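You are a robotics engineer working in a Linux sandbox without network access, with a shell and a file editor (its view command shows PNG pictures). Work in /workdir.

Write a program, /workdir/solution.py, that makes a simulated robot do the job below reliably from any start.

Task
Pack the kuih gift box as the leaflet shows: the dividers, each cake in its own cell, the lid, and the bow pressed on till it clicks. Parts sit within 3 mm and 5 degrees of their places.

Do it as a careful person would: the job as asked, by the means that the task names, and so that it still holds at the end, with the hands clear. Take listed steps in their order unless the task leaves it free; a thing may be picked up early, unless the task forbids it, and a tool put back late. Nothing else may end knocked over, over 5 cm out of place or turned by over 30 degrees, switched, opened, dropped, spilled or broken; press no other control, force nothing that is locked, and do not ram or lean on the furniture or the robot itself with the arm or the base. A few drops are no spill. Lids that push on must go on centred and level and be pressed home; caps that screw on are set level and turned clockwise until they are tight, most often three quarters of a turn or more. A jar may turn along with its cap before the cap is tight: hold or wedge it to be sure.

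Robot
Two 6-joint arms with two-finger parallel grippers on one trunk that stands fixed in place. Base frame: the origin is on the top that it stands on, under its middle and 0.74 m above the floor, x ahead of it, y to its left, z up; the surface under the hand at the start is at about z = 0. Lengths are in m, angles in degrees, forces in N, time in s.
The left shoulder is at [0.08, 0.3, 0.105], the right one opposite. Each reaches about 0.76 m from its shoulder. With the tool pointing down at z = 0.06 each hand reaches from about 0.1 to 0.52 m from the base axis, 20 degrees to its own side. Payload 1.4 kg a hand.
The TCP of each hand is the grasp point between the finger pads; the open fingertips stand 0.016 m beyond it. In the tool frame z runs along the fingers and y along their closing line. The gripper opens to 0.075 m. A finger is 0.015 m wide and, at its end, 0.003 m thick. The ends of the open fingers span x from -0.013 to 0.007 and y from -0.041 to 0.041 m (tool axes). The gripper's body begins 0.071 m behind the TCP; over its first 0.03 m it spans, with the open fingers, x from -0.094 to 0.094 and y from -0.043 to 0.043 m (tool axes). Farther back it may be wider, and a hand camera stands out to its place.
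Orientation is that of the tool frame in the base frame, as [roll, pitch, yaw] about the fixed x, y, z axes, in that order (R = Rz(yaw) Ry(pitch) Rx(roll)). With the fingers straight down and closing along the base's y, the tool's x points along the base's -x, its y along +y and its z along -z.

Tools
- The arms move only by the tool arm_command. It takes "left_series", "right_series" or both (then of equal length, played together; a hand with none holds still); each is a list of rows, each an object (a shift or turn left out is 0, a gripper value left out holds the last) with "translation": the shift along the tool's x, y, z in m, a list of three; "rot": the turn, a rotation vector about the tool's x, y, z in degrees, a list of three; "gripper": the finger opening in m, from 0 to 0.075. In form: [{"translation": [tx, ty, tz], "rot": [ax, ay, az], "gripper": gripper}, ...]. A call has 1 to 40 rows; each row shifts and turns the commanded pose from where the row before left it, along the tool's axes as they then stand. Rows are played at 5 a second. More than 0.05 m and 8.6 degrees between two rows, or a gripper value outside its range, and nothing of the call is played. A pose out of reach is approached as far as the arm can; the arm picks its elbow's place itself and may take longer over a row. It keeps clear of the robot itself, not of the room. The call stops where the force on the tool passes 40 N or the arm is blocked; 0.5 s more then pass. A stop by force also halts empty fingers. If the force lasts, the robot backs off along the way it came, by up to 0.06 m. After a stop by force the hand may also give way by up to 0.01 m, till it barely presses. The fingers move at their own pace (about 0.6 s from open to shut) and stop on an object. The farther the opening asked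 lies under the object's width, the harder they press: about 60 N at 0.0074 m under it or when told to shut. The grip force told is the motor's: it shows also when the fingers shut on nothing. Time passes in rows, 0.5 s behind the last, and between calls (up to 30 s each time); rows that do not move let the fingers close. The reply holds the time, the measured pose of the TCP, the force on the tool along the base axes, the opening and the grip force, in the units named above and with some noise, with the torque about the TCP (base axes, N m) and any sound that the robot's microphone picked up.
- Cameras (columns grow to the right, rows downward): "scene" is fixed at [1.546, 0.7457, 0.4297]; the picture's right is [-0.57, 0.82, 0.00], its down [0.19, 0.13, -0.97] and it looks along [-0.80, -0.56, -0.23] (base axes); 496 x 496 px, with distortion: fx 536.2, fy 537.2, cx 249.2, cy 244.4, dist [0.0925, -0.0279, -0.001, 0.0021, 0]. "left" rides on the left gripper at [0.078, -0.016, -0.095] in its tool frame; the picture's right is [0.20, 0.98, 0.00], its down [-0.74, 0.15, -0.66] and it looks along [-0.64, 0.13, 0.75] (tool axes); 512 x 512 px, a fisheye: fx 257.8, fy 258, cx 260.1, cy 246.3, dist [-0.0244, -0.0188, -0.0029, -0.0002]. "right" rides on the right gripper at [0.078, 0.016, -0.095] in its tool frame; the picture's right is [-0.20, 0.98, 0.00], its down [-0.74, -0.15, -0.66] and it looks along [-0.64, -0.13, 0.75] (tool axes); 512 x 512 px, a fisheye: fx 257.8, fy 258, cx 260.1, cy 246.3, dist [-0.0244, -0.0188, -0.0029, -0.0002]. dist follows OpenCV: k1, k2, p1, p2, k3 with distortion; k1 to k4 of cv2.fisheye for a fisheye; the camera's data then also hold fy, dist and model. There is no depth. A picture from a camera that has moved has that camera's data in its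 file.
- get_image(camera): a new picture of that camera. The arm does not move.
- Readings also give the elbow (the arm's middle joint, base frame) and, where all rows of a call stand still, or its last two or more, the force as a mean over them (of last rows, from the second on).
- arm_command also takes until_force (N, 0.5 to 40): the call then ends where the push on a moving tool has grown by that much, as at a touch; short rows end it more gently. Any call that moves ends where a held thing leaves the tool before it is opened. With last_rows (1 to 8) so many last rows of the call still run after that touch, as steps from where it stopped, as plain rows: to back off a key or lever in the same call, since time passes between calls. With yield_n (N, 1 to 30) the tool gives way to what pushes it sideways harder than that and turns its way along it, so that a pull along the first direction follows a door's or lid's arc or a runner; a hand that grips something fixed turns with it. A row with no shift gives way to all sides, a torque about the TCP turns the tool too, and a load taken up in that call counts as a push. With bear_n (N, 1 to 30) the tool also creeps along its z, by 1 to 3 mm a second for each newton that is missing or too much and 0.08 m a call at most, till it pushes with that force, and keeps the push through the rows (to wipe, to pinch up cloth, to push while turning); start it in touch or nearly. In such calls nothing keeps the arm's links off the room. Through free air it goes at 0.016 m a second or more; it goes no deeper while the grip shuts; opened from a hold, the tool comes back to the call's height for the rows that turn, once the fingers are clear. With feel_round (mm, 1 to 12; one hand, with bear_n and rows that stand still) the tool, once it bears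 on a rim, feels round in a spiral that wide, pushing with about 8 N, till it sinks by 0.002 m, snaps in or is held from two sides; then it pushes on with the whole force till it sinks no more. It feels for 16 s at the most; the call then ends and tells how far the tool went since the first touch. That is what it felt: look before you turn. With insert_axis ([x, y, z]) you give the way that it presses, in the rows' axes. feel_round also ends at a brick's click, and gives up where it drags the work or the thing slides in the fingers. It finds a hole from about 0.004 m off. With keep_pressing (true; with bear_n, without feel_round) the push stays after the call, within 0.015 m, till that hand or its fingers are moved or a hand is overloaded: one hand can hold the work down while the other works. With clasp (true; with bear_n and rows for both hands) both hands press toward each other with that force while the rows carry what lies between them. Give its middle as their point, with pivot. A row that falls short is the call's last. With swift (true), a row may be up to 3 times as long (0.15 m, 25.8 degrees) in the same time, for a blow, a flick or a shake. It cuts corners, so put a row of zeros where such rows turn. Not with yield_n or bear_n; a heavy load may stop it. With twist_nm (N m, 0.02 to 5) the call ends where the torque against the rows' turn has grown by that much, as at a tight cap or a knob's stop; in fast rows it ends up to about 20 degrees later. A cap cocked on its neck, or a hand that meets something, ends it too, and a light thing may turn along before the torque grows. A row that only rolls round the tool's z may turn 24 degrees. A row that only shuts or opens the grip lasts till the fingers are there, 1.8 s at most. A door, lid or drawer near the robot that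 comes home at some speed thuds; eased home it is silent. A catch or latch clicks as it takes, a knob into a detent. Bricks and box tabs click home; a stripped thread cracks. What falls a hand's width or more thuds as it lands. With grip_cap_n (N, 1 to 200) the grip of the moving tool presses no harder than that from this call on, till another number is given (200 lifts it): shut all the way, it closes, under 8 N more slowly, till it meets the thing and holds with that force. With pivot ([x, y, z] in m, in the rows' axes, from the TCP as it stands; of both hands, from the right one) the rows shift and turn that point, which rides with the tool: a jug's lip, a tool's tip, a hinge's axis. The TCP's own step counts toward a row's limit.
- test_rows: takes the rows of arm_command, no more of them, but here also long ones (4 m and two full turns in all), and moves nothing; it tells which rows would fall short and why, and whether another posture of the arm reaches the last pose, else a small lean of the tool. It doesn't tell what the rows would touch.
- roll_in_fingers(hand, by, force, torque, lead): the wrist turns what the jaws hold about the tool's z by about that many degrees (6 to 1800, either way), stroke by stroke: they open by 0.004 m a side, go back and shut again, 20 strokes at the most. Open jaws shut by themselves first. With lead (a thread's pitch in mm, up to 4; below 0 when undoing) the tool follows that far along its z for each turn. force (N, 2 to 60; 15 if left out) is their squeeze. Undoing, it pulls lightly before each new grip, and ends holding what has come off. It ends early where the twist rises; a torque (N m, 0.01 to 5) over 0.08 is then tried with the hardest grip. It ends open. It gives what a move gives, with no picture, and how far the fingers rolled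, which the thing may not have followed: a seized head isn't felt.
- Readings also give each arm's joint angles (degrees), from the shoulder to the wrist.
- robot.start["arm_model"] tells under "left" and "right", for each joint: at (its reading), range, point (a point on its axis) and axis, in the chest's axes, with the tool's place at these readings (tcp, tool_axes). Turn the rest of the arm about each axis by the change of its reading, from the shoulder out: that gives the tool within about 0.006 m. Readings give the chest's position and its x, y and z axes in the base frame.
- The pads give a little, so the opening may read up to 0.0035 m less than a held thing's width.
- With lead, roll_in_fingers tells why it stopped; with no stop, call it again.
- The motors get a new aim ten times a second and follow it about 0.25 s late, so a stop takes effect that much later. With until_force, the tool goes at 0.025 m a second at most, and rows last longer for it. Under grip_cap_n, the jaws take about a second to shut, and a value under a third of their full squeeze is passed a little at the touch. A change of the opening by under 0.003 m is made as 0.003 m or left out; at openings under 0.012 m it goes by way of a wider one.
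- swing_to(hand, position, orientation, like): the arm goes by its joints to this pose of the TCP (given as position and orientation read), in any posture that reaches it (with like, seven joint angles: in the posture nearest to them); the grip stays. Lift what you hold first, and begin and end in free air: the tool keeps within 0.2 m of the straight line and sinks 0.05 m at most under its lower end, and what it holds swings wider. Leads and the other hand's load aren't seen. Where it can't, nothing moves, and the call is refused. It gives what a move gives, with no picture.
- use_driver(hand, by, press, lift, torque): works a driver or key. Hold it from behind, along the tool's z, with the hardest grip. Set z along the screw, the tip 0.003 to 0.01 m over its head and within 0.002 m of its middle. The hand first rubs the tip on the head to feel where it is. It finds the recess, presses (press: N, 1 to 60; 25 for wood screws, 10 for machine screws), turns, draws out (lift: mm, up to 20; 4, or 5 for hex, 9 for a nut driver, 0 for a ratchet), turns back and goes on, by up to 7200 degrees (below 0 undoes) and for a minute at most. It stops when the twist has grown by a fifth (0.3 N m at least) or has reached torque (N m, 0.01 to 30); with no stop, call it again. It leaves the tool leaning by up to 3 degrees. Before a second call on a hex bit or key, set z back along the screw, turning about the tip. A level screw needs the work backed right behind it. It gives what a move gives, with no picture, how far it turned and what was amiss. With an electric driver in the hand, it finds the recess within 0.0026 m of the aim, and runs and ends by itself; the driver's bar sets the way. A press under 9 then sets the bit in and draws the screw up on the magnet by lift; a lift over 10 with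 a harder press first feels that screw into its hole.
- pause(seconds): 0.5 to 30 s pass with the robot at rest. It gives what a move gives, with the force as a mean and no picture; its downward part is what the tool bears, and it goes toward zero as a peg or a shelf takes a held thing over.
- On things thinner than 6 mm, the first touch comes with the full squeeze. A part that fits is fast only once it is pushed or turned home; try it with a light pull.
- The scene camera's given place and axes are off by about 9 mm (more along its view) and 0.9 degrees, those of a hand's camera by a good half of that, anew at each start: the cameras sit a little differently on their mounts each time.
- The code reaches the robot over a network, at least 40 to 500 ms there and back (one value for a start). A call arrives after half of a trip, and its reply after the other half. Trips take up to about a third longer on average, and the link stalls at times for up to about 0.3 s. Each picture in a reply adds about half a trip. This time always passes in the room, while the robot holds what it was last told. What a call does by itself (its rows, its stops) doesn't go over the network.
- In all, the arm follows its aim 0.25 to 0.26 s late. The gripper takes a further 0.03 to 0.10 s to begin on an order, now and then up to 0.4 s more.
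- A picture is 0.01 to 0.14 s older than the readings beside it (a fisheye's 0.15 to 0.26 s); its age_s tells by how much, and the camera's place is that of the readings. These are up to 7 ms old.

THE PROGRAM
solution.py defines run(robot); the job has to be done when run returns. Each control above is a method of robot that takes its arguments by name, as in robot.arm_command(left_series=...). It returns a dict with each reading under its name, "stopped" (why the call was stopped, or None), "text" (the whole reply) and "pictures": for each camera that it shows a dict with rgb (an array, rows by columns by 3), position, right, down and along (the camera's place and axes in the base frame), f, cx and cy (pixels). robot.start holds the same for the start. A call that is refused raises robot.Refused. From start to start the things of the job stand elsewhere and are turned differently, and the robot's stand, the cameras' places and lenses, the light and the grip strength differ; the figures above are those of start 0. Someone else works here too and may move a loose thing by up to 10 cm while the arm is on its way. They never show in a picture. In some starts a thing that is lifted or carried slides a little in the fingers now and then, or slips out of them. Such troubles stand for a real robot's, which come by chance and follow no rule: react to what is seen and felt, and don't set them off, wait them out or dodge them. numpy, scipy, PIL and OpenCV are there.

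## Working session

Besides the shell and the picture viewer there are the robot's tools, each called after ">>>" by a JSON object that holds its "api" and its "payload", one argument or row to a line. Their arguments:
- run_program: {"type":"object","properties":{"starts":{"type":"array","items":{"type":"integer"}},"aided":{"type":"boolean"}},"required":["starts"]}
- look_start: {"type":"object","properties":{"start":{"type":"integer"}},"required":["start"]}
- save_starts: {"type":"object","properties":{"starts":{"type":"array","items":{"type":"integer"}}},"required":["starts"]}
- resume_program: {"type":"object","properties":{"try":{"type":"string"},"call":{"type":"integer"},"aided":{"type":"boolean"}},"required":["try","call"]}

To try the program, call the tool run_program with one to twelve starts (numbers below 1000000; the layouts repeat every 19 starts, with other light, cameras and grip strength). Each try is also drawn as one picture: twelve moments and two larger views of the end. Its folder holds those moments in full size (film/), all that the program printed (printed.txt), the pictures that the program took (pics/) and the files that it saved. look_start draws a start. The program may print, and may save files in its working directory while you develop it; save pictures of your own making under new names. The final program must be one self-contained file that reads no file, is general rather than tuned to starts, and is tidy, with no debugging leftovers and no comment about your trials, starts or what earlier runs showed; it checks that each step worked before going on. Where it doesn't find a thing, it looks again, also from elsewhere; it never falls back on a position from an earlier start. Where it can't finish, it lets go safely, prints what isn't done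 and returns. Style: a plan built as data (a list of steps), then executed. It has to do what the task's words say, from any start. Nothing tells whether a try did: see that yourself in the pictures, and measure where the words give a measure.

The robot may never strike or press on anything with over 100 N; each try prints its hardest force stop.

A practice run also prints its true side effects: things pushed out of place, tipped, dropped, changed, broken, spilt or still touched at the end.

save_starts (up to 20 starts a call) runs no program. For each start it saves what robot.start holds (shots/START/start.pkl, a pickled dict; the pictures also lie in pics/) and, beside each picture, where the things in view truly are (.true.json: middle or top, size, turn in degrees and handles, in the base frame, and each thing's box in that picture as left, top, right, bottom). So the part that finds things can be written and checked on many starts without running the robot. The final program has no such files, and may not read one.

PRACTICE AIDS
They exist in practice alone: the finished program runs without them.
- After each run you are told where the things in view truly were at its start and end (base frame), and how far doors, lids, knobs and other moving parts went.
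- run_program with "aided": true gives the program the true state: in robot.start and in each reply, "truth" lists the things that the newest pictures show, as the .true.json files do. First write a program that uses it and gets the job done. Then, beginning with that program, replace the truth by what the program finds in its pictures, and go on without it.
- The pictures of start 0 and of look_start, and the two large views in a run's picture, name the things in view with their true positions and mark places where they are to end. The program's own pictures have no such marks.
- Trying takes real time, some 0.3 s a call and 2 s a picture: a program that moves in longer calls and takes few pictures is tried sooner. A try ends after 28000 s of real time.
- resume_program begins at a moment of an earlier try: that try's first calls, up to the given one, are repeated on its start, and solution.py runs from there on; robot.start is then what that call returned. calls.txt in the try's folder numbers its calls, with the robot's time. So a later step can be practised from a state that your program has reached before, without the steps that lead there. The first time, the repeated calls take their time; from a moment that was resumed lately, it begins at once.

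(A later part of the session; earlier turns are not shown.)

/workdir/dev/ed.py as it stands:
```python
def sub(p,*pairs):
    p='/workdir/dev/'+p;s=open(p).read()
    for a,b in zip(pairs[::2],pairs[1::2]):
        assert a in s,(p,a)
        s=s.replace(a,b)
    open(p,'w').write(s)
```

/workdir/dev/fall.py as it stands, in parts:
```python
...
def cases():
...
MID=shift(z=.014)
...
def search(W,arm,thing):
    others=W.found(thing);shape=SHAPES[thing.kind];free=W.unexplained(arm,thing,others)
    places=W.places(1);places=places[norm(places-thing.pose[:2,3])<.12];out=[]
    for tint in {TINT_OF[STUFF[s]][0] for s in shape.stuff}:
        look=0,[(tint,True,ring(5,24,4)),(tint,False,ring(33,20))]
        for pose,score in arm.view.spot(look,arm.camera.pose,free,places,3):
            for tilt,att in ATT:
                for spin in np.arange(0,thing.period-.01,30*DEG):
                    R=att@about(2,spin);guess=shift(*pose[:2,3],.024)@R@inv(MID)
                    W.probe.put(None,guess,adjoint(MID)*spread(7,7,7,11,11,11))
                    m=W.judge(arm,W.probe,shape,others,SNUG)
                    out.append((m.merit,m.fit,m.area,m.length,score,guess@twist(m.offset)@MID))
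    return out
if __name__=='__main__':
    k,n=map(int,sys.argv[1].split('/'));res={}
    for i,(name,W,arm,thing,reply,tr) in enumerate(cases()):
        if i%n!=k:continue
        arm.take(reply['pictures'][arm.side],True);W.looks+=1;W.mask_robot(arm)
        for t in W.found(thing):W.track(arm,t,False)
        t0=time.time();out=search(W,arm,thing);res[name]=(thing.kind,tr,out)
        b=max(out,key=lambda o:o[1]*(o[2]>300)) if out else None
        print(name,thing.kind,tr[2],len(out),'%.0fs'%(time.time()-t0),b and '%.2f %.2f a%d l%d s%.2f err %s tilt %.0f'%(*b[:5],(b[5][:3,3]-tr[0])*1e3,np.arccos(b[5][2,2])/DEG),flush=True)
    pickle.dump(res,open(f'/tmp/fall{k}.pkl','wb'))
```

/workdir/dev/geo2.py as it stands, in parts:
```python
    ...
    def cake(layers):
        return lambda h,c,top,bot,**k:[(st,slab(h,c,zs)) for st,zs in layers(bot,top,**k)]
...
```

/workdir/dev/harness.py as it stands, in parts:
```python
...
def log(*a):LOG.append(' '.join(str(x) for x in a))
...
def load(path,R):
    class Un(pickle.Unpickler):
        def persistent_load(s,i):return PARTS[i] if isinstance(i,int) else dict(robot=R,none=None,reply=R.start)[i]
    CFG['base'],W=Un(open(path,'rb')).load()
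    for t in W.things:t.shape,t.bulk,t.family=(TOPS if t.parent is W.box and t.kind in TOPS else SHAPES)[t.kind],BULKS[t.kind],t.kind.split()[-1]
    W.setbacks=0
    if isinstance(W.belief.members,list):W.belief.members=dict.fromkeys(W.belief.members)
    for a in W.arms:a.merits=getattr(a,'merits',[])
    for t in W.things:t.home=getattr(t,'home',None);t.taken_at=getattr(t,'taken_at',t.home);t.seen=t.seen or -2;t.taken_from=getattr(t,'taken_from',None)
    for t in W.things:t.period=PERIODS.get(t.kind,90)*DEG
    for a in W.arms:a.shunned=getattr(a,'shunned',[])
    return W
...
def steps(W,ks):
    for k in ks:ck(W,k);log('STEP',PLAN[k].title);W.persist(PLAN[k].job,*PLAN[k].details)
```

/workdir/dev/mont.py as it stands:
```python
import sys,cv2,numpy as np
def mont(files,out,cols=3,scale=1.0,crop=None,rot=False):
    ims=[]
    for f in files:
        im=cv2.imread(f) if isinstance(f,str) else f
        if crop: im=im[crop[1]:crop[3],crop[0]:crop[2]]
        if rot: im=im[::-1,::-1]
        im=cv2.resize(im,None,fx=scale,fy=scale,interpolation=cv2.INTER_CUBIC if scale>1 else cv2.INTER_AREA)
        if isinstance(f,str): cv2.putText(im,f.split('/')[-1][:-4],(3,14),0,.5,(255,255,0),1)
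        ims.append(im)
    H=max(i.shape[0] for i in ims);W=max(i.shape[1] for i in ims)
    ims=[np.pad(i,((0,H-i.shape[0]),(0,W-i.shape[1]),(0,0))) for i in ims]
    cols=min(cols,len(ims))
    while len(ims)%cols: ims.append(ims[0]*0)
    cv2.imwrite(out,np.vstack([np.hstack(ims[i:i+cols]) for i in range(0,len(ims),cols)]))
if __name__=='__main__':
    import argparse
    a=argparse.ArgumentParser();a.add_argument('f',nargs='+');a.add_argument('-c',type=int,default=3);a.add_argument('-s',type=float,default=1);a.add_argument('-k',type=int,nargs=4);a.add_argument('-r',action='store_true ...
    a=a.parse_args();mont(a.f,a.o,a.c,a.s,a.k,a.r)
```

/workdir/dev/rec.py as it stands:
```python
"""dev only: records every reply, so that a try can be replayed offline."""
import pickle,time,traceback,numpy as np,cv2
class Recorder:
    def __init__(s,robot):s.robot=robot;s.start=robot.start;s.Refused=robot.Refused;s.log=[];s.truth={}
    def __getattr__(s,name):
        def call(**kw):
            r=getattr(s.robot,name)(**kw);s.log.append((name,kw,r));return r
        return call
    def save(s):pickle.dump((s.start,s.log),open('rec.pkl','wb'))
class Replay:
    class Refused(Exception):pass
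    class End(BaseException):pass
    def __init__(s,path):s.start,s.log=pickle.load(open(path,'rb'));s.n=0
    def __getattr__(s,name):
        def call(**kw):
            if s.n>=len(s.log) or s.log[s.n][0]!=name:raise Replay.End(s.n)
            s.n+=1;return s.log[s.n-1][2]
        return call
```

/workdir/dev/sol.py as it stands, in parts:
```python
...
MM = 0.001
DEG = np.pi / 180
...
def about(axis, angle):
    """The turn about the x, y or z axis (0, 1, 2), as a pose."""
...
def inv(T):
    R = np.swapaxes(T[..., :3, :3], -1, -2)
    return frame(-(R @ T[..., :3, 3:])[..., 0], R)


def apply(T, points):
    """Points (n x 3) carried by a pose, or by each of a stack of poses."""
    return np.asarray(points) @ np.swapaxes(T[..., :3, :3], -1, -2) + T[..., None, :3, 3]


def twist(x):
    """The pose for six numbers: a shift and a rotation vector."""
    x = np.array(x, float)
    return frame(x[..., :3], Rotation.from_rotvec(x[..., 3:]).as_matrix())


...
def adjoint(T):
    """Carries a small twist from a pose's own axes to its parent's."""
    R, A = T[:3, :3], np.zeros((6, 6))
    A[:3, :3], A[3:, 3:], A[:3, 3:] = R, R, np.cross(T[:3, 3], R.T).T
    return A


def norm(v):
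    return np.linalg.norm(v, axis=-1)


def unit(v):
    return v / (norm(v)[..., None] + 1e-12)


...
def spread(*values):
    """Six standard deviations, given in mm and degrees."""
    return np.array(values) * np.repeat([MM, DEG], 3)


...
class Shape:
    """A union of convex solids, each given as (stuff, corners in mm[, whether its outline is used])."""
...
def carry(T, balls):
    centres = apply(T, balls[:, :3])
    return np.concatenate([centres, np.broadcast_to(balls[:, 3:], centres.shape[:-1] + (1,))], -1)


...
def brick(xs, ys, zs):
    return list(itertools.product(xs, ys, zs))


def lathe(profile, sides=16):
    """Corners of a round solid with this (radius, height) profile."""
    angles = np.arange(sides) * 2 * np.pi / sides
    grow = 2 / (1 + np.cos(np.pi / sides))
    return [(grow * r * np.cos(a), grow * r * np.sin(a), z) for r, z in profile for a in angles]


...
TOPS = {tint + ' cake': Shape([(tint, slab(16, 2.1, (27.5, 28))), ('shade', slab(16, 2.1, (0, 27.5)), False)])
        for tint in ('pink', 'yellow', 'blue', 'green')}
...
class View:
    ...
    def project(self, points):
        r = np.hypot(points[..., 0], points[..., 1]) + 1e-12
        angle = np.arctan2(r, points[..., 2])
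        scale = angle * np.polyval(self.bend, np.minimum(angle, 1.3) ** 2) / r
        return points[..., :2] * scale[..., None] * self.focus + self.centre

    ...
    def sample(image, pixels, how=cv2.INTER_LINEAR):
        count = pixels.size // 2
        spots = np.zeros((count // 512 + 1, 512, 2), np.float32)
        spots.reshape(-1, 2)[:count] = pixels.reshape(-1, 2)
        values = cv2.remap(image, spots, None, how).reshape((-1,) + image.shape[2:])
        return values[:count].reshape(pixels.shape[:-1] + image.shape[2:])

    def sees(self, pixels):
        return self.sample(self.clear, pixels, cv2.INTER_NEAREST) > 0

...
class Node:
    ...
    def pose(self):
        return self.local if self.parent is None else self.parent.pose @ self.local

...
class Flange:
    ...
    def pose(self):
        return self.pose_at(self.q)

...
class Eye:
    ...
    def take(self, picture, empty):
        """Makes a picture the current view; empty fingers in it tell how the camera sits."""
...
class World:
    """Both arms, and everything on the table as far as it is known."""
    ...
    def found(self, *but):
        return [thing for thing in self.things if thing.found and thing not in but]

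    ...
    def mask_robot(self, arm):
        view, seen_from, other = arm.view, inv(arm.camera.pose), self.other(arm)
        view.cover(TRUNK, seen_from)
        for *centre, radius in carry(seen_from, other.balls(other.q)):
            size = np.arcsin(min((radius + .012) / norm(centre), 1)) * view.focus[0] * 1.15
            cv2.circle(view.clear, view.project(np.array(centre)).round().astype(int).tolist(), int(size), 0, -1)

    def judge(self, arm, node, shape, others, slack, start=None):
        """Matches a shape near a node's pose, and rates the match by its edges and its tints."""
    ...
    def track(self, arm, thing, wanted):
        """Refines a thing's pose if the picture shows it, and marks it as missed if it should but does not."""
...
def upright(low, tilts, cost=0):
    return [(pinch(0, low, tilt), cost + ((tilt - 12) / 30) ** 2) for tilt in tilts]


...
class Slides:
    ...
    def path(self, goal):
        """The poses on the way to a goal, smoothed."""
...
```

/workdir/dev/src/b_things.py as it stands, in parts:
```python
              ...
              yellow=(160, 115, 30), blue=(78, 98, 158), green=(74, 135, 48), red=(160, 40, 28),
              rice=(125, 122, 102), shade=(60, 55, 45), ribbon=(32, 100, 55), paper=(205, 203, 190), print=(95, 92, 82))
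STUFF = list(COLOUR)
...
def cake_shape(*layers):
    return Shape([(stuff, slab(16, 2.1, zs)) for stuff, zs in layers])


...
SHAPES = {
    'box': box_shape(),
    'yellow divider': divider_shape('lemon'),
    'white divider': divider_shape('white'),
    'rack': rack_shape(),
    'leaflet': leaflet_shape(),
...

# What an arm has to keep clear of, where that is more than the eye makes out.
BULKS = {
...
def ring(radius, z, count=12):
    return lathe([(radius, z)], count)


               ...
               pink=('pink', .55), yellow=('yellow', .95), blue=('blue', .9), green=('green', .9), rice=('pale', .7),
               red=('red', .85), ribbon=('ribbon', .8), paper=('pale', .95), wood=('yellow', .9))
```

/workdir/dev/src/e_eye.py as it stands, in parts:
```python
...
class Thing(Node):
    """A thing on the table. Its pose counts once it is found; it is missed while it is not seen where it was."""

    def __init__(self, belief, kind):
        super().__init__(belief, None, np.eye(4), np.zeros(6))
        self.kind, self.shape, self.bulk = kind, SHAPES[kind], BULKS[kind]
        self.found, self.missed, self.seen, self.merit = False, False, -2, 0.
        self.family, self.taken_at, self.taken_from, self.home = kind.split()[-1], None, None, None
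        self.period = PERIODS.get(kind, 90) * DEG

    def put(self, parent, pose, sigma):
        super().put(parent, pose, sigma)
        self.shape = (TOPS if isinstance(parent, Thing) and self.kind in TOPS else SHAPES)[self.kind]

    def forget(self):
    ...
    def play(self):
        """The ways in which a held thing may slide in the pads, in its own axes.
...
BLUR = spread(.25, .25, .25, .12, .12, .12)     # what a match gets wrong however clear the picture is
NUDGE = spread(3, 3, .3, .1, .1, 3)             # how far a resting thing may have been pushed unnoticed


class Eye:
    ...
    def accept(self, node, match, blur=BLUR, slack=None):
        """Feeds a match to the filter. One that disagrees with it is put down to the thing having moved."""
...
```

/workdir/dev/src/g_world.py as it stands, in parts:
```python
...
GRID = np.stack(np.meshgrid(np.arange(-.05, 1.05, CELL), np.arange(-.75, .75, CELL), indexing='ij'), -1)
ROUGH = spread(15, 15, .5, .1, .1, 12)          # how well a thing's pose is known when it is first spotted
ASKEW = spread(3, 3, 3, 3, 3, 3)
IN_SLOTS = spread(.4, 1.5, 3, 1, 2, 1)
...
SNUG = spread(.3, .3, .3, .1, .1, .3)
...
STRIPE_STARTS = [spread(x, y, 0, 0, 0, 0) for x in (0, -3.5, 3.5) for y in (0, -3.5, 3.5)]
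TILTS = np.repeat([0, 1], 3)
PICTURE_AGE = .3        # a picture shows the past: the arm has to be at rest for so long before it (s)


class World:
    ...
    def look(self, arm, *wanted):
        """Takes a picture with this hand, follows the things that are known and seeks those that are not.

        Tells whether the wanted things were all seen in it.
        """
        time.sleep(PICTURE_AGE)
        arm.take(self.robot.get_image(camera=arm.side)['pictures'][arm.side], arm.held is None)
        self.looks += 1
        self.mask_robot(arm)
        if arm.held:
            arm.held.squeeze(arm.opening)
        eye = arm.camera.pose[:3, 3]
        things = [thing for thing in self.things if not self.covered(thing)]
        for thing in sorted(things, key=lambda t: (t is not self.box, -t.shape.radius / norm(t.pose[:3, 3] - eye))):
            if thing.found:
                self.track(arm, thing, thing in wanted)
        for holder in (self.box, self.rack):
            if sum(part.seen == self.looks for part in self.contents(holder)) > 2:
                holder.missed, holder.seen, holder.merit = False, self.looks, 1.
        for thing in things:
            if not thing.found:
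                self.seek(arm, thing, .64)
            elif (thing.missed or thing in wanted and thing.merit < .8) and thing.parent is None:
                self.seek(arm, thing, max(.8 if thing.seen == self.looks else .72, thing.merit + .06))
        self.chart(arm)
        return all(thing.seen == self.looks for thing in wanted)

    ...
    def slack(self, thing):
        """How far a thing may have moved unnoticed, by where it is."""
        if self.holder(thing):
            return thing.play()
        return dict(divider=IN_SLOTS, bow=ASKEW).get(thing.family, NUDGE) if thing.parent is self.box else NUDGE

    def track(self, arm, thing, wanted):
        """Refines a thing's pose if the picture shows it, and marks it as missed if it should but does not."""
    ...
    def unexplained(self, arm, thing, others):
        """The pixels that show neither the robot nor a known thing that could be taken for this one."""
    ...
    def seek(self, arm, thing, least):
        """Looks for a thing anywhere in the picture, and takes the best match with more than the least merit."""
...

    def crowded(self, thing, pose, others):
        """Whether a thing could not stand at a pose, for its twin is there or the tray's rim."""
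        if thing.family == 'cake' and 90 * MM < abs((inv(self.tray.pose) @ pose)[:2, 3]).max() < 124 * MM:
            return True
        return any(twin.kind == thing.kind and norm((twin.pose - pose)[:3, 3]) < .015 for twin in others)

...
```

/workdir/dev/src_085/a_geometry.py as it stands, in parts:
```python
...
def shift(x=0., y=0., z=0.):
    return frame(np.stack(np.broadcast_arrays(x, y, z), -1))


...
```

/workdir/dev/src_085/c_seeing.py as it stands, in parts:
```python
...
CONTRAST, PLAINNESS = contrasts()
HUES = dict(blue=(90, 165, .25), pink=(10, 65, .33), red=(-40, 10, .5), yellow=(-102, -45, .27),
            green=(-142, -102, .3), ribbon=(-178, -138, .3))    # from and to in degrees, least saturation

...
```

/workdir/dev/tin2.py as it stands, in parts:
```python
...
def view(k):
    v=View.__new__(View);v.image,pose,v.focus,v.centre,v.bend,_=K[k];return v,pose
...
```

```bash
cd /workdir/dev; cat > fv.py <<'E'
from fall import *
from mont import mont
ims=[]
for name,W,arm,thing,reply,tr in cases():
    if thing.kind.split()[0] not in sys.argv[1:]:continue
    arm.take(reply['pictures'][arm.side],True)
    p=arm.view.project(apply(inv(arm.camera.pose),[tr[0]]))[0].astype(int)
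    im=np.pad((255*np.clip(arm.view.image[...,::-1]/255,0,1)**.8).astype('uint8'),((60,60),(60,60),(0,0)))[p[1]+5:p[1]+115,p[0]+5:p[0]+115][::-1,::-1]
    im=cv2.resize(im,None,fx=2.4,fy=2.4,interpolation=cv2.INTER_CUBIC);cv2.putText(im,name,(3,14),0,.5,(255,255,0),1);ims.append(im)
mont(ims,'v.png',6)
E
python3 fv.py red yellow pink
```

```text
(no output)
```

View /workdir/dev/v.png

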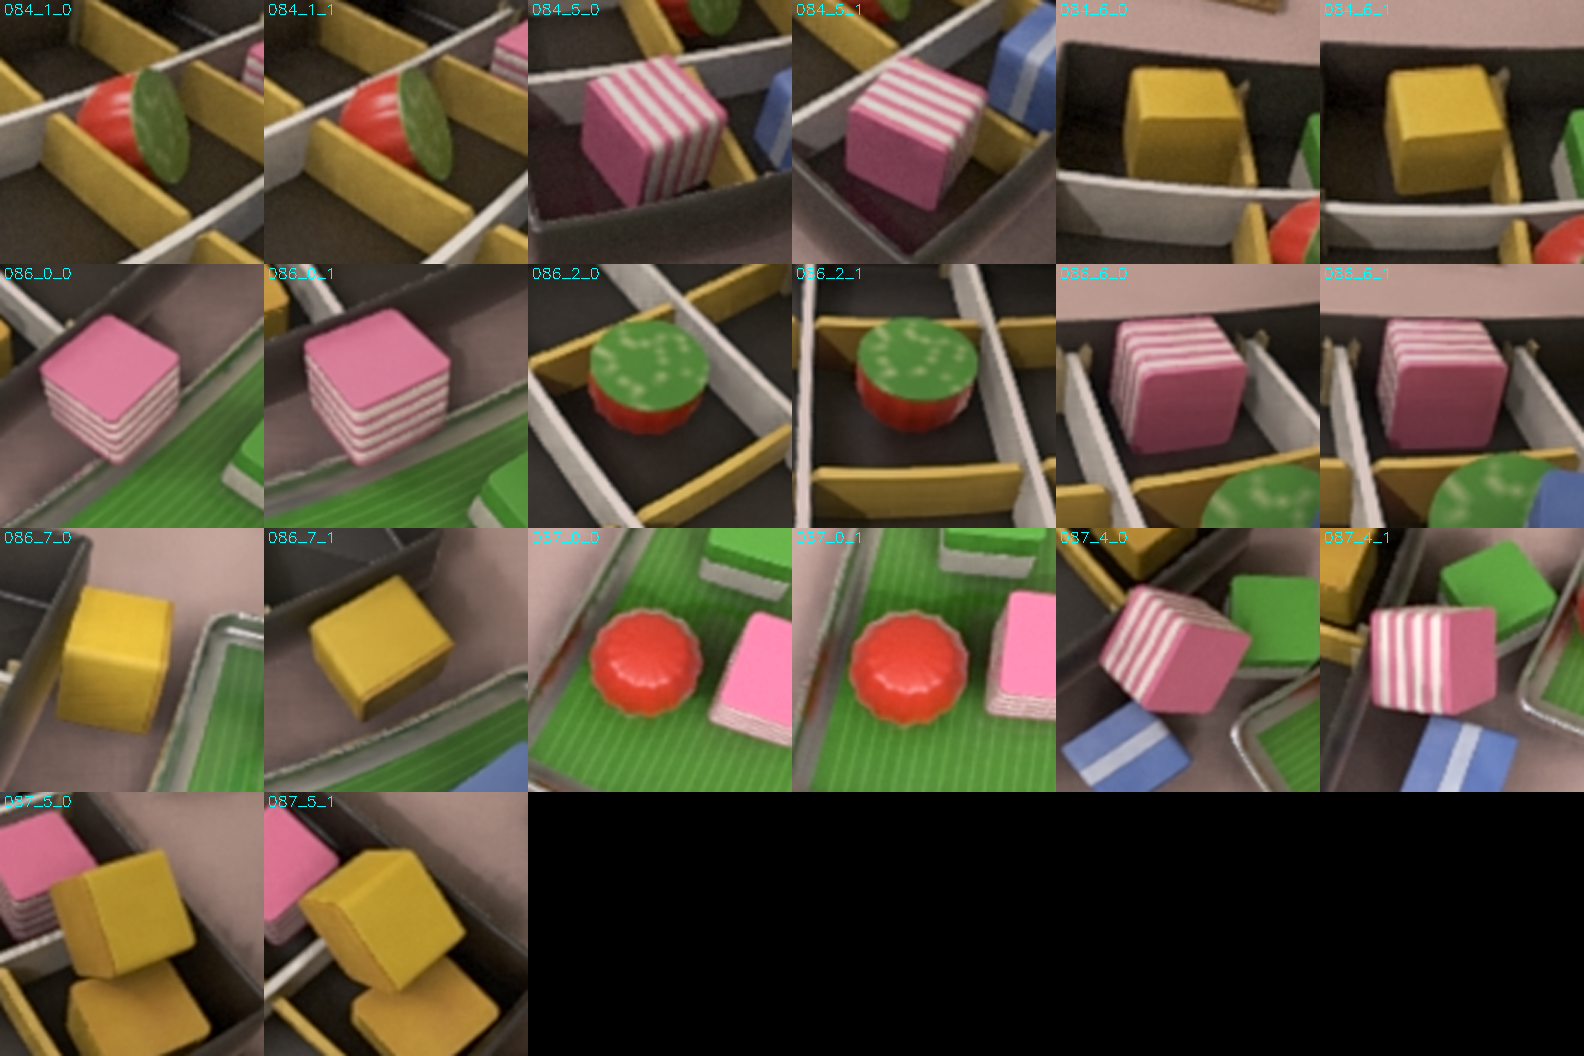

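```bash
cd /workdir/dev; ls ../snap | sed 's/_[0-9]*.pkl//' | sort | uniq -c | awk '{printf "%s:%s ",$2,$1}'; cat > hue.py <<'E'
from harness import *
import glob
for run in sorted(glob.glob('/workdir/runs/08[1258]_*')):
    if not os.path.exists(run+'/ck_10.pkl'):continue
    R=Replay(run+'/rec.pkl');W=load(run+'/ck_10.pkl',R);R.n=CFG['base'];CFG.update(base=0,out='/tmp/rp',draw=False);got=[]
    old=getattr(World.look,'o',World.look)
    def look(W,arm,*w):
        r=old(W,arm,*w);t=w[0] if w else None
        if t and t.kind=='yellow cake' and r and arm.held is None and t.parent is None:
            P=inv(arm.camera.pose)@t.pose;im=cv2.GaussianBlur(arm.view.image,None,.7);o=[]
            eye=inv(P)[:3,3];g=np.linspace(-9,9,5)
            faces=[np.array(brick(g,g,[28]))]+[apply(about(2,k*np.pi/2),np.array(brick([16],g,g*.6+14),float)) for k in range(4) if (about(2,k*np.pi/2)[:3,0]@unit(eye))>.3]
            for f in faces:
                px=arm.view.project(apply(P,f*MM));px=px[arm.view.sees(px)]
                if len(px)>8:
                    r_,g_,b_=np.log(np.median(arm.view.sample(im,px),0)+8);o.append('%.0f/%.2f'%(np.arctan2(b_-g_+.06,r_-g_-.08)/DEG,r_-g_-.08))
            print(run[-12:],o);raise Replay.End()
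        return r
    look.o=old;World.look=look
    try:steps(W,[10])
    except (Replay.End,Setback):pass
E
python3 hue.py 2>&1 | tail -32
```

```text
064_start0:95 064_start10:93 064_start11:99 064_start16:81 064_start3:102 064_start7:72 065_start20:92 065_start21:61 065_start23:104 065_start24:108 065_start25:125 065_start27:92 071_start28:120 071_start31:121 071_start32:143 071_start33:119 071_start34:124 071_start36:136 074_start105:19 076_start106:16 076_start107:7 076_start109:16 076_start48:16 076_start56:16 079_start107:36 081_start110:91 081_start111:81 081_start112:97 081_start113:73 081_start114:80 081_start115:72 081_start110 ['-71/0.24', '-81/0.18']
081_start111 ['-73/0.29', '-85/0.13']
081_start112 ['-76/0.26', '-82/0.17']
081_start113 ['-76/0.26', '-84/0.15']
081_start114 ['-70/0.26', '-80/0.19']
081_start115 ['-76/0.25', '-83/0.16']
082_start117 ['-76/0.26', '-83/0.15']
082_start118 ['-73/0.21', '-82/0.16']
082_start119 ['-76/0.27', '-83/0.15']
082_start121 ['-77/0.25', '-84/0.15']
085_start116 ['-74/0.27', '-84/0.13']
085_start122 ['-77/0.24', '-83/0.15']
085_start123 ['-74/0.27', '-83/0.13']
085_start124 ['-76/0.25', '-83/0.15']
085_start125 ['-72/0.30', '-82/0.17']
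085_start126 ['-74/0.27', '-84/0.13']
085_start127 ['-76/0.27', '-84/0.15']
088_start120 ['-73/0.28', '-84/0.13']
088_start128 ['-76/0.27', '-83/0.15']
088_start129 ['-72/0.22', '-81/0.16']
088_start130 ['-74/0.28', '-83/0.15']
088_start131 ['-75/0.27', '-83/0.15']
088_start132 ['-76/0.25', '-82/0.17']
```

```bash
cd /workdir/dev; cp -r src src_088; python3 - <<'E'
from ed import sub
sub('src/b_things.py',"""ribbon=(32, 100, 55), paper=(205, 203, 190), print=(95, 92, 82))""","""ribbon=(32, 100, 55), paper=(205, 203, 190), print=(95, 92, 82),
              crust=(165, 115, 32), crumb=(165, 128, 32))""",
"""# What an arm has to keep clear of""","""# What tells how a cake lies that may have fallen over.
TUMBLED = SHAPES | {
    'pink cake': cake_shape(*[('rice' if k % 2 else 'pink', (k * 28 / 9, (k + 1) * 28 / 9)) for k in range(9)]),
    'yellow cake': cake_shape(('crumb', (0, 27.5)), ('crust', (27.5, 28))),
    'red cake': Shape(SHAPES['red cake'].solids + [('leaf', lathe([(17, -.3), (17, 1)]))]),
}

# What an arm has to keep clear of""",
"""paper=('pale', .95), wood=('yellow', .9))""","""paper=('pale', .95), wood=('yellow', .9),
               crust=('crust', .8), crumb=('crumb', .8))""")
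sub('src/c_seeing.py',"""HUES = dict(blue=(90, 165, .25), pink=(10, 65, .33), red=(-40, 10, .5), yellow=(-102, -45, .27),
            green=(-142, -102, .3), ribbon=(-178, -138, .3))    # from and to in degrees, least saturation""",
"""# From and to in degrees, and the least saturation.
HUES = dict(blue=(90, 165, .25), pink=(10, 65, .33), red=(-40, 10, .5), yellow=(-102, -45, .27),
            crust=(-78.5, -45, .27), crumb=(-102, -78.5, .27), green=(-142, -102, .3), ribbon=(-178, -138, .3))""")
sub('fall.py',"shape=SHAPES[thing.kind];free","shape=TUMBLED[thing.kind];free","for s in shape.stuff}:","for s in shape.stuff}-{'crust','pale'*(thing.kind[0]!='g')}:",
"""    k,n=map(int,sys.argv[1].split('/'));res={}
    for i,(name,W,arm,thing,reply,tr) in enumerate(cases()):
        if i%n!=k:continue
        arm.take(reply['pictures'][arm.side],True);W.looks+=1;W.mask_robot(arm)
        for t in W.found(thing):W.track(arm,t,False)
        t0=time.time();out=search(W,arm,thing);res[name]=(thing.kind,tr,out)
""","""    k,n=map(int,sys.argv[1].split('/'));res={};pair=[]
    for i,(name,W,arm,thing,reply,tr) in enumerate(cases()):
        if i//2%n!=k:continue
        arm.take(reply['pictures'][arm.side],True);W.looks+=1;W.mask_robot(arm)
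        for t in W.found(thing):W.track(arm,t,False)
        t0=time.time();out=search(W,arm,thing);pair.append((name,W,arm,out))
        if len(pair)==2:
            for (nm,_,_,o),(_,W2,arm2,_) in (pair,pair[::-1]):
                o=sorted(o,key=lambda o:-(o[1]-1.5)*o[2]**.5)[:40];th=W2.things[W.things.index(thing)];rows=[]
                for h in o:
                    guess=h[5]@inv(MID);W2.probe.put(None,guess,adjoint(MID)*spread(2,2,4,4,4,4))
                    m=W2.judge(arm2,W2.probe,TUMBLED[th.kind],W2.found(th),SNUG);fit=guess@twist(m.offset)
                    balls=carry(fit,SHAPES[th.kind].balls)
                    gap=min([balls[:,2].min()]+[t.bulk.gap(t.pose,balls) for t in W2.found(th)])
                    rows.append((h,(m.merit,m.fit,m.area,m.length,gap,fit@MID)))
                res[nm]=(thing.kind,tr,rows)
            pair=[]
""","key=lambda o:o[1]*(o[2]>300)","key=lambda o:(o[1]-1.5)*o[2]**.5")
E
python3 build.py; export OMP_NUM_THREADS=1; (python3 fall.py 0/2 > /tmp/a.txt 2>&1 & python3 fall.py 1/2 > /tmp/b.txt 2>&1; wait); sort /tmp/a.txt /tmp/b.txt
```

```text
084_0_0 blue cake 90 138 6s 0.93 3.05 a2269 l300 s0.77 err [-0.5  3.   1.6] tilt 92
084_0_1 blue cake 90 138 9s 0.94 3.08 a2239 l294 s0.73 err [-0.9  2.8  1.3] tilt 90
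084_1_0 red cake 123 46 2s 0.82 2.41 a1492 l204 s0.55 err [-1.2  3.7  0.4] tilt 124
084_1_1 red cake 123 92 6s 0.74 2.26 a1342 l150 s0.56 err [ 0.2  1.4 -1.9] tilt 127
084_2_0 green cake 16 828 26s 0.91 3.05 a2442 l256 s0.70 err [ 0.1  0.8 -1.8] tilt 16
084_2_1 green cake 16 828 31s 0.95 3.08 a2166 l252 s0.71 err [ 1.4 -0.3 -0.9] tilt 26
084_5_0 pink cake 90 276 15s 0.88 2.80 a2752 l693 s0.80 err [-0.8  3.   1.1] tilt 90
084_5_1 pink cake 90 276 18s 0.90 3.07 a2489 l530 s0.60 err [ 0.5  2.4 -0.3] tilt 89
084_6_0 yellow cake 90 138 5s 0.85 2.54 a1513 l92 s0.83 err [19.7  2.6 -4.7] tilt 113
084_6_1 yellow cake 90 138 8s 0.88 2.78 a1947 l150 s0.83 err [ 4.6  1.7 -5.2] tilt 93
086_0_0 pink cake 13 138 7s 0.78 2.92 a1699 l157 s0.83 err [13.1 -2.3 -2.1] tilt 151
086_0_1 pink cake 13 138 12s 0.88 2.80 a2785 l665 s0.83 err [ 4.5  3.4 -0. ] tilt 166
086_1_0 blue cake 0 276 10s 0.82 2.67 a994 l198 s0.54 err [  4.5  30.4 -21.7] tilt 134
086_1_1 blue cake 0 276 13s 0.77 2.38 a1651 l292 s0.53 err [ 21.4   7.2 -12.1] tilt 136
086_2_0 red cake 180 92 4s 0.85 2.82 a1830 l276 s0.70 err [3.2 3.1 1.4] tilt 178
086_2_1 red cake 180 138 8s 0.84 2.69 a1895 l270 s0.62 err [0.7 1.9 3.3] tilt 176
086_3_0 green cake 90 828 29s 0.90 3.04 a2373 l176 s0.80 err [3.2 4.1 0.9] tilt 87
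086_3_1 green cake 90 828 32s 0.94 3.15 a2310 l168 s0.76 err [ 5.2  3.  -1.1] tilt 90
086_5_0 blue cake 0 276 12s 0.79 2.42 a2335 l326 s0.55 err [ 6.9  3.4 -5.5] tilt 175
086_5_1 blue cake 0 276 14s 0.90 2.97 a2596 l334 s0.70 err [ 5.4  1.7 -1.4] tilt 1
086_6_0 pink cake 90 276 14s 0.89 2.94 a2653 l652 s0.66 err [4.  2.9 0.9] tilt 88
086_6_1 pink cake 90 276 18s 0.88 2.94 a2529 l595 s0.65 err [4.1 3.  0.9] tilt 92
086_7_0 yellow cake 90 276 11s 0.93 3.05 a2335 l250 s0.83 err [ 3.5  2.9 -0. ] tilt 90
086_7_1 yellow cake 90 138 8s 0.94 2.87 a2230 l200 s0.84 err [ 4.3  2.2 -1.8] tilt 91
087_0_0 red cake 0 184 6s 0.95 3.07 a1498 l104 s0.80 err [ 2.4  5.4 -4.7] tilt 27
087_0_1 red cake 0 184 7s 0.95 3.06 a1764 l122 s0.83 err [ 1.1  6.5 -1.3] tilt 31
087_1_0 green cake 0 828 28s 0.92 2.98 a2735 l184 s0.84 err [-1.8  5.1  3.4] tilt 7
087_1_1 green cake 0 828 31s 0.90 2.97 a2491 l236 s0.84 err [1.6 3.9 0.1] tilt 4
087_2_0 green cake 90 414 15s 0.93 3.20 a2040 l188 s0.72 err [0.8 3.1 3. ] tilt 93
087_2_1 green cake 90 276 13s 0.95 3.16 a2178 l172 s0.81 err [1.2 4.7 2. ] tilt 91
087_3_0 blue cake 90 138 5s 0.95 3.06 a1621 l246 s0.83 err [0.  4.6 4.2] tilt 91
087_3_1 blue cake 90 138 8s 0.94 3.11 a2025 l274 s0.82 err [0.3 4.5 2.8] tilt 91
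087_4_0 pink cake 61 138 6s 0.86 2.84 a2156 l563 s0.83 err [ 1.5  4.5 -1.6] tilt 61
087_4_1 pink cake 61 276 17s 0.87 2.99 a2180 l566 s0.65 err [ 2.2  4.1 -2.3] tilt 64
087_5_0 yellow cake 87 276 10s 0.93 3.04 a1257 l94 s0.80 err [ 18.3   3.2 -19.7] tilt 98
087_5_1 yellow cake 87 276 12s 0.90 3.02 a2429 l224 s0.82 err [ 3.2  4.1 -5.6] tilt 85
```

```bash
cd /workdir/dev; cat > fr.py <<'E'
import pickle,numpy as np,sys
res={**pickle.load(open('/tmp/fall0.pkl','rb')),**pickle.load(open('/tmp/fall1.pkl','rb'))}
def ok(kind,tr,T):
    t=np.degrees(np.arccos(np.clip(T[2,2],-1,1)));e=np.linalg.norm(T[:3,3]-tr[0]-np.array([.002,.003,0]))*1e3
    return e<6 and (abs(t-tr[2])<12 or kind[0]=='p' and abs(180-t-tr[2])<12),e,t
def ev(f,K,show=False):
    n=0
    for nm,(kind,tr,rows) in sorted(res.items()):
        h,g=max(rows[:K],key=lambda r:f(*r));o,e,t=ok(kind,tr,g[5]);n+=o
        if show and not o:
            good=[(i,r) for i,r in enumerate(rows) if ok(kind,tr,r[1][5])[0]]
            print(nm,kind,tr[2],'got e%.0f t%.0f'%(e,t),'%.2f a%d l%d | %.2f a%d l%d gap%.0f'%(*h[1:4],*g[1:4],g[4]*1e3),'GOOD',[(i,'%.2f a%d l%d | %.2f a%d l%d gap%.0f'%(*r[0][1:4],*r[1][1:4],r[1][4]*1e3)) for i,r in good[:1]])
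    return n
flat=lambda T:min(abs(T[2,2]),1-abs(T[2,2]))<.02
for name,r in dict(a=lambda m:(m[1]-1.5)*m[2]**.5,al=lambda m:(m[1]-1.5)*m[2]**.25*m[3]**.25,a2=lambda m:(m[1]-2)*m[2]**.5,fit=lambda m:m[1]).items():
    print(name,[(K,ev(lambda h,g:r(h)+r(g),K),ev(lambda h,g:r(g),K),ev(lambda h,g:(r(h)+r(g))*(1+.06*flat(g[5])),K),ev(lambda h,g:(r(h)+r(g))*(1+.06*flat(g[5])-20*max(-g[4]-.003,0)),K)) for K in (1,10,40)])
r=lambda m:(m[1]-1.5)*m[2]**.5
ev(lambda h,g:(r(h)+r(g))*(1+.06*flat(g[5])),40,True);print(len(res))
E
python3 fr.py
```

```text
a [(1, np.int64(27), np.int64(27), np.int64(27), np.int64(27)), (10, np.int64(27), np.int64(27), np.int64(28), np.int64(29)), (40, np.int64(26), np.int64(25), np.int64(27), np.int64(28))]
al [(1, np.int64(27), np.int64(27), np.int64(27), np.int64(27)), (10, np.int64(28), np.int64(29), np.int64(29), np.int64(29)), (40, np.int64(27), np.int64(28), np.int64(28), np.int64(28))]
a2 [(1, np.int64(27), np.int64(27), np.int64(27), np.int64(27)), (10, np.int64(27), np.int64(27), np.int64(28), np.int64(29)), (40, np.int64(26), np.int64(26), np.int64(27), np.int64(28))]
fit [(1, np.int64(27), np.int64(27), np.int64(27), np.int64(27)), (10, np.int64(27), np.int64(28), np.int64(28), np.int64(28)), (40, np.int64(26), np.int64(25), np.int64(27), np.int64(27))]
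084_6_0 yellow cake 90 got e17 t148 2.37 a1534 l74 | 2.58 a1516 l80 gap-12 GOOD []
084_6_1 yellow cake 90 got e6 t93 2.78 a1947 l150 | 2.62 a1960 l160 gap-4 GOOD []
086_0_0 pink cake 13 got e13 t150 2.92 a1699 l157 | 2.88 a1968 l470 gap-0 GOOD [(7, '2.33 a2464 l738 | 2.61 a2808 l796 gap-0')]
086_0_1 pink cake 13 got e10 t156 2.60 a2231 l556 | 3.04 a1761 l433 gap-2 GOOD [(0, '2.80 a2785 l665 | 2.33 a2444 l718 gap-1')]
086_1_0 blue cake 0 got e43 t133 2.35 a1043 l168 | 1.03 a1463 l174 gap-6 GOOD []
086_1_1 blue cake 0 got e18 t50 2.36 a1662 l220 | 1.73 a2241 l272 gap-7 GOOD []
086_5_0 blue cake 0 got e3 t176 2.42 a2335 l326 | 2.92 a2604 l342 gap-2 GOOD [(1, '2.33 a2247 l314 | 2.93 a2587 l334 gap-2')]
087_0_1 red cake 0 got e4 t31 3.06 a1764 l122 | 3.06 a1563 l100 gap-6 GOOD [(7, '2.97 a1690 l146 | 3.03 a1478 l114 gap-1')]
087_5_0 yellow cake 87 got e25 t100 3.04 a1257 l94 | 2.43 a1409 l116 gap-5 GOOD []
36
```

```bash
cd /workdir/dev; sed -n '84,112p' src/a_geometry.py; python3 - <<'E'
from ed import sub
sub('src/e_eye.py',"""    \"\"\"A thing on the table. Its pose counts once it is found; it is missed while it is not seen where it was.\"\"\"
""","""    \"\"\"A thing on the table. Its pose counts once it is found; it is missed while it is not seen where it was.

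    A cake that may have fallen over is tumbled, until it is seen to stand upright.
    \"\"\"
""","""        self.found, self.missed, self.seen, self.merit = False, False, -2, 0.
""","""        self.found, self.missed, self.tumbled, self.seen, self.merit = False, False, False, -2, 0.
""","""        self.shape = (TOPS if isinstance(parent, Thing) and self.kind in TOPS else SHAPES)[self.kind]
""","""        shapes = TUMBLED if self.tumbled else TOPS if isinstance(parent, Thing) and self.kind in TOPS else SHAPES
        self.shape = shapes[self.kind]

    def lose(self):
        \"\"\"Gives up what is known of where the thing is, but for the place at which to look first.\"\"\"
        self.missed, self.tumbled = True, self.family == 'cake'
        self.put(None, self.pose, ROUGH)
""","""NUDGE = spread(3, 3, .3, .1, .1, 3)             # how far a resting thing may have been pushed unnoticed
""","""NUDGE = spread(3, 3, .3, .1, .1, 3)             # how far a resting thing may have been pushed unnoticed
ROUGH = spread(15, 15, .5, .1, .1, 12)          # how well a thing's pose is known when it is first spotted
""")
sub('src/g_world.py',"""ROUGH = spread(15, 15, .5, .1, .1, 12)          # how well a thing's pose is known when it is first spotted
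""","","""TILTS = np.repeat([0, 1], 3)
""","""TILTS = np.repeat([0, 1], 3)
ATTITUDES = [about(2, heading * 2 * np.pi / count) @ about(0, tilt * 30 * DEG)
             for tilt, count in enumerate((1, 6, 10, 12, 10, 6, 1)) for heading in range(count)]
""","""                self.seek(arm, thing, .64)
""","""                self.seek(arm, thing, .64)
            elif thing.tumbled and thing.parent is None:
                if thing.missed or thing in wanted:
                    self.seek_tumbled(arm, thing)
""","""            return thing.play()
""","""            return thing.play()
        if thing.tumbled:
            return ASKEW
""","""    def crowded(self, thing, pose, others):""","""    def tumbles(self, arm, cake, spot):
        \"\"\"Guesses at how a cake lies that shows at a spot, as (pose, doubt, odds): on a face, or propped up anyhow.\"\"\"
        level, half = self.level(cake.kind, spot), SHAPES[cake.kind].high * [1, 1, .5]
        depth = np.r_[unit((spot - arm.camera.pose)[:3, 3]) * 12 * MM, 0, 0, 0]
        propped, resting = np.c_[np.diag(spread(6, 6, 6, 11, 11, 11)), depth], np.diag(ROUGH * [.6, .6, 2, 1, 1, 1])
        for turn in np.concatenate([pose @ about(2, np.arange(0, cake.period - DEG, 30 * DEG)) for pose in ATTITUDES]):
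            on_face = [(level + abs(turn[2, :3]) @ half, resting, 1.08)] * int(abs(turn[2, :3]).max() > .99)
            for height, doubt, odds in on_face + [(.028, propped, 1)]:
                from_middle = turn @ shift(z=-half[2])
                yield shift(*spot[:2, 3], height) @ from_middle, adjoint(inv(from_middle)) @ doubt, odds

    def seek_tumbled(self, arm, cake):
        \"\"\"Looks for a cake in any attitude; the fit that explains the most wins, the known one if it is as good.\"\"\"
        def worth(match, pose, odds):
            extent = (match.area * match.length) ** .25
            return (match.fit - 1.5) * extent * (odds + .03 * pose[2, 2]) * (match.merit > .7)

        others, best = self.found(cake), None
        least = worth(self.judge(arm, cake, cake.shape, others, SNUG), cake.pose, 1.1) * (cake.seen == self.looks)
        free, places = self.unexplained(arm, cake, others), self.places(1)
        for tint in ('green', 'pale') if cake.kind == 'green cake' else cake.kind.split()[:1]:
            look = 0, [(tint, True, ring(5, 24, 4)), (tint, False, ring(33, 20))]
            for spot, _ in arm.view.spot(look, arm.camera.pose, free, places[norm(places - arm.pose[:2, 3]) < .25], 3):
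                for guess, doubt, odds in self.tumbles(arm, cake, spot):
                    self.probe.put(None, guess, doubt)
                    match = self.judge(arm, self.probe, cake.shape, others, SNUG)
                    value = worth(match, guess @ twist(match.offset), odds)
                    if value > least:
                        least, best = value, (guess, doubt, match)
        if best:
            cake.put(None, *best[:2])
            arm.accept(cake, best[2])
            cake.missed, cake.seen, cake.merit = False, self.looks, best[2].merit

    def crowded(self, thing, pose, others):""")
sub('harness.py',"t.taken_from=getattr(t,'taken_from',None)","t.taken_from=getattr(t,'taken_from',None);t.tumbled=getattr(t,'tumbled',False);t.shape=TUMBLED[t.kind] if t.tumbled else t.shape")
E
python3 build.py; cat > fall2.py <<'E'
from fall import *
k,n=map(int,sys.argv[1].split('/'));CFG.update(out='/tmp/rp',draw=False)
for i,(name,W,arm,thing,reply,tr) in enumerate(cases()):
    if i//2%n!=k or len(sys.argv)>2 and name[:5] not in sys.argv[2:]:continue
    W.robot.get_image=lambda camera:reply
    thing.lose();thing.put(None,shift(.02,.02,.03)@thing.pose,ROUGH)
    t0=time.time();r=W.look(arm,thing);T=thing.pose@shift(z=thing.shape.middle[2])
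    e=(T[:3,3]-tr[0])*1e3;t=np.arccos(min(T[2,2],1))/DEG
    print(name,thing.kind,tr[2],'%.0fs'%(time.time()-t0),r,'%.2f err %s tilt %.0f'%(thing.merit,e,t),'' if norm(e-[2,3,0])<6 and abs(t-tr[2])<10 else 'BAD',flush=True)
E
export OMP_NUM_THREADS=1; (python3 fall2.py 0/2 > /tmp/a.txt 2>&1 & python3 fall2.py 1/2 > /tmp/b.txt 2>&1; wait); sort /tmp/a.txt /tmp/b.txt
```

```text
def adjoint(T):
    """Carries a small twist from a pose's own axes to its parent's."""
    R, A = T[:3, :3], np.zeros((6, 6))
    A[:3, :3], A[3:, 3:], A[:3, 3:] = R, R, np.cross(T[:3, 3], R.T).T
    return A


def norm(v):
    return np.linalg.norm(v, axis=-1)


def unit(v):
    return v / (norm(v)[..., None] + 1e-12)


def wrap(angle, period=2 * np.pi):
    return (angle + period / 2) % period - period / 2


def spread(*values):
    """Six standard deviations, given in mm and degrees."""
    return np.array(values) * np.repeat([MM, DEG], 3)


def covariance(sigma):
    """From standard deviations, or from a matrix whose columns are independent ways to be off."""
    return sigma @ sigma.T if sigma.ndim == 2 else np.diag(sigma ** 2)


084_0_0 blue cake 90 6s True 0.90 err [-0.6  2.2  0.2] tilt 90 
084_0_1 blue cake 90 5s True 0.94 err [-0.7  2.2  0.2] tilt 90 
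084_1_0 red cake 123 0s False 0.19 err [20.  20.  28.9] tilt 0 BAD
084_1_1 red cake 123 2s False 0.17 err [20.  20.  28.9] tilt 0 BAD
084_2_0 green cake 16 27s True 0.91 err [ 0.2  1.3 -1.1] tilt 16 
084_2_1 green cake 16 33s True 0.95 err [1.1 0.1 0.9] tilt 25 
084_5_0 pink cake 90 13s True 0.88 err [ 0.2  2.5 -0.1] tilt 90 
084_5_1 pink cake 90 15s True 0.89 err [-0.4  3.   0.2] tilt 90 
084_6_0 yellow cake 90 17s True 0.83 err [32.5  1.3 -6.6] tilt 102 BAD
084_6_1 yellow cake 90 19s True 0.86 err [-0.7  1.9 -0.1] tilt 90 
086_0_0 pink cake 13 9s True 0.85 err [12.3 -2.3 -2.2] tilt 26 BAD
086_0_1 pink cake 13 9s True 0.88 err [ 4.5  3.4 -0.1] tilt 14 
086_1_0 blue cake 0 12s True 0.89 err [3.2 1.5 2.4] tilt 2 
086_1_1 blue cake 0 13s True 0.90 err [2.2 2.5 2. ] tilt 1 
086_2_0 red cake 180 3s True 0.86 err [0.9 6.1 6.8] tilt 177 BAD
086_2_1 red cake 180 5s True 0.86 err [0.6 2.8 4.8] tilt 178 
086_3_0 green cake 90 33s True 0.89 err [3.9 3.2 0. ] tilt 90 
086_3_1 green cake 90 36s True 0.90 err [3.9 3.3 0.2] tilt 90 
086_5_0 blue cake 0 14s True 0.85 err [ 5.9  3.  -2.3] tilt 4 
086_5_1 blue cake 0 18s True 0.91 err [3.8 3.4 1.4] tilt 1 
086_6_0 pink cake 90 17s True 0.87 err [ 4.8  2.5 -0. ] tilt 90 
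086_6_1 pink cake 90 14s True 0.85 err [ 5.3  2.5 -0. ] tilt 90 
086_7_0 yellow cake 90 18s True 0.93 err [ 3.5  2.8 -0. ] tilt 90 
086_7_1 yellow cake 90 17s True 0.88 err [ 3.6  2.4 -0.1] tilt 90 
087_0_0 red cake 0 2s True 0.94 err [ 1.8  3.8 -5.2] tilt 1 
087_0_1 red cake 0 2s True 0.95 err [ 1.6  4.2 -4.1] tilt 2 
087_1_0 green cake 0 33s True 0.88 err [ 1.5  3.8 -0.4] tilt 0 
087_1_1 green cake 0 34s True 0.89 err [ 1.4  3.4 -0.4] tilt 0 
087_2_0 green cake 90 23s True 0.93 err [2.5 5.3 0. ] tilt 90 
087_2_1 green cake 90 18s True 0.89 err [2.1 4.7 0. ] tilt 90 
087_3_0 blue cake 90 11s True 0.95 err [ 1.   3.8 -0.1] tilt 90 
087_3_1 blue cake 90 6s True 0.94 err [ 1.1  3.8 -0.2] tilt 90 
087_4_0 pink cake 61 6s True 0.81 err [-1.9  5.2 -1.8] tilt 57 
087_4_1 pink cake 61 13s True 0.86 err [ 2.1  4.6 -0.9] tilt 62 
087_5_0 yellow cake 87 14s True 0.94 err [ 4.4  4.2 -4.2] tilt 84 
087_5_1 yellow cake 87 12s True 0.87 err [-25.  -12.5 -21.8] tilt 0 BAD
```

```bash
cd /workdir/dev; cat > fall3.py <<'E'
from fall import *
CFG.update(out='/tmp/rp',draw=False)
for i,(name,W,arm,thing,reply,tr) in enumerate(cases()):
    if name not in sys.argv[1:]:continue
    W.robot.get_image=lambda camera:reply
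    thing.lose();W.seek_tumbled=lambda *a:0;W.look(arm,thing)
    cam=arm.camera.pose[:3,3];c=np.array(tr[0]);want=cam+(c-cam)*(cam[2]-.024)/(cam[2]-c[2])
    for oth in (W.found(thing),[o for o in W.found(thing) if o.family!='divider']):
        free=W.unexplained(arm,thing,oth);tint=thing.kind.split()[0]
        look=0,[(tint,True,ring(5,24,4)),(tint,False,ring(33,20))]
        print(name,[(((s[:2,3]-want[:2])*1e3).round().tolist(),round(float(v),2)) for s,v in arm.view.spot(look,arm.camera.pose,free,W.places(1),5)])
E
python3 fall3.py 084_1_0 084_1_1 084_6_0 084_6_1 086_0_0 087_5_0 087_5_1
```

```text
084_1_0 [([520.0, -456.0], 0.71), ([544.0, -480.0], 0.7), ([574.0, -408.0], 0.7), ([430.0, -360.0], 0.69), ([568.0, -504.0], 0.69)]
084_1_0 [([10.0, -0.0], 0.82), ([520.0, -456.0], 0.71), ([544.0, -480.0], 0.7), ([574.0, -408.0], 0.7), ([430.0, -360.0], 0.69)]
084_1_1 [([514.0, -456.0], 0.72), ([538.0, -474.0], 0.71), ([424.0, -366.0], 0.71), ([490.0, -432.0], 0.7), ([562.0, -498.0], 0.69)]
084_1_1 [([10.0, -0.0], 0.84), ([514.0, -456.0], 0.72), ([538.0, -474.0], 0.71), ([424.0, -366.0], 0.71), ([490.0, -432.0], 0.7)]
084_6_0 [([115.0, -233.0], 0.81), ([145.0, -263.0], 0.78), ([37.0, 1.0], 0.76), ([-23.0, 37.0], 0.72), ([31.0, -83.0], 0.72)]
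084_6_0 [([25.0, -77.0], 0.81), ([-59.0, -71.0], 0.81), ([115.0, -233.0], 0.81), ([-83.0, -17.0], 0.79), ([145.0, -263.0], 0.78)]
084_6_1 [([120.0, -239.0], 0.81), ([12.0, 1.0], 0.78), ([-24.0, 37.0], 0.72), ([144.0, -263.0], 0.71), ([-96.0, 37.0], 0.64)]
084_6_1 [([18.0, -77.0], 0.84), ([-84.0, -17.0], 0.83), ([120.0, -239.0], 0.81), ([-60.0, -71.0], 0.79), ([24.0, 1.0], 0.74)]
086_0_0 [([6.0, -9.0], 0.83)]
086_0_0 [([6.0, -3.0], 0.84)]
087_5_0 [([-46.0, -16.0], 0.76), ([20.0, -4.0], 0.75), ([-10.0, 164.0], 0.75), ([38.0, 128.0], 0.7), ([98.0, 2.0], 0.7)]
087_5_0 [([-10.0, 164.0], 0.83), ([-88.0, 62.0], 0.81), ([32.0, 122.0], 0.81), ([20.0, -4.0], 0.74), ([-46.0, -16.0], 0.73)]
087_5_1 [([218.0, 11.0], 0.84), ([-4.0, 167.0], 0.74), ([-40.0, -7.0], 0.74), ([44.0, 131.0], 0.73), ([2.0, -7.0], 0.7)]
087_5_1 [([-4.0, 167.0], 0.84), ([218.0, 11.0], 0.84), ([-94.0, 47.0], 0.81), ([-52.0, 101.0], 0.78), ([38.0, 125.0], 0.74)]
```

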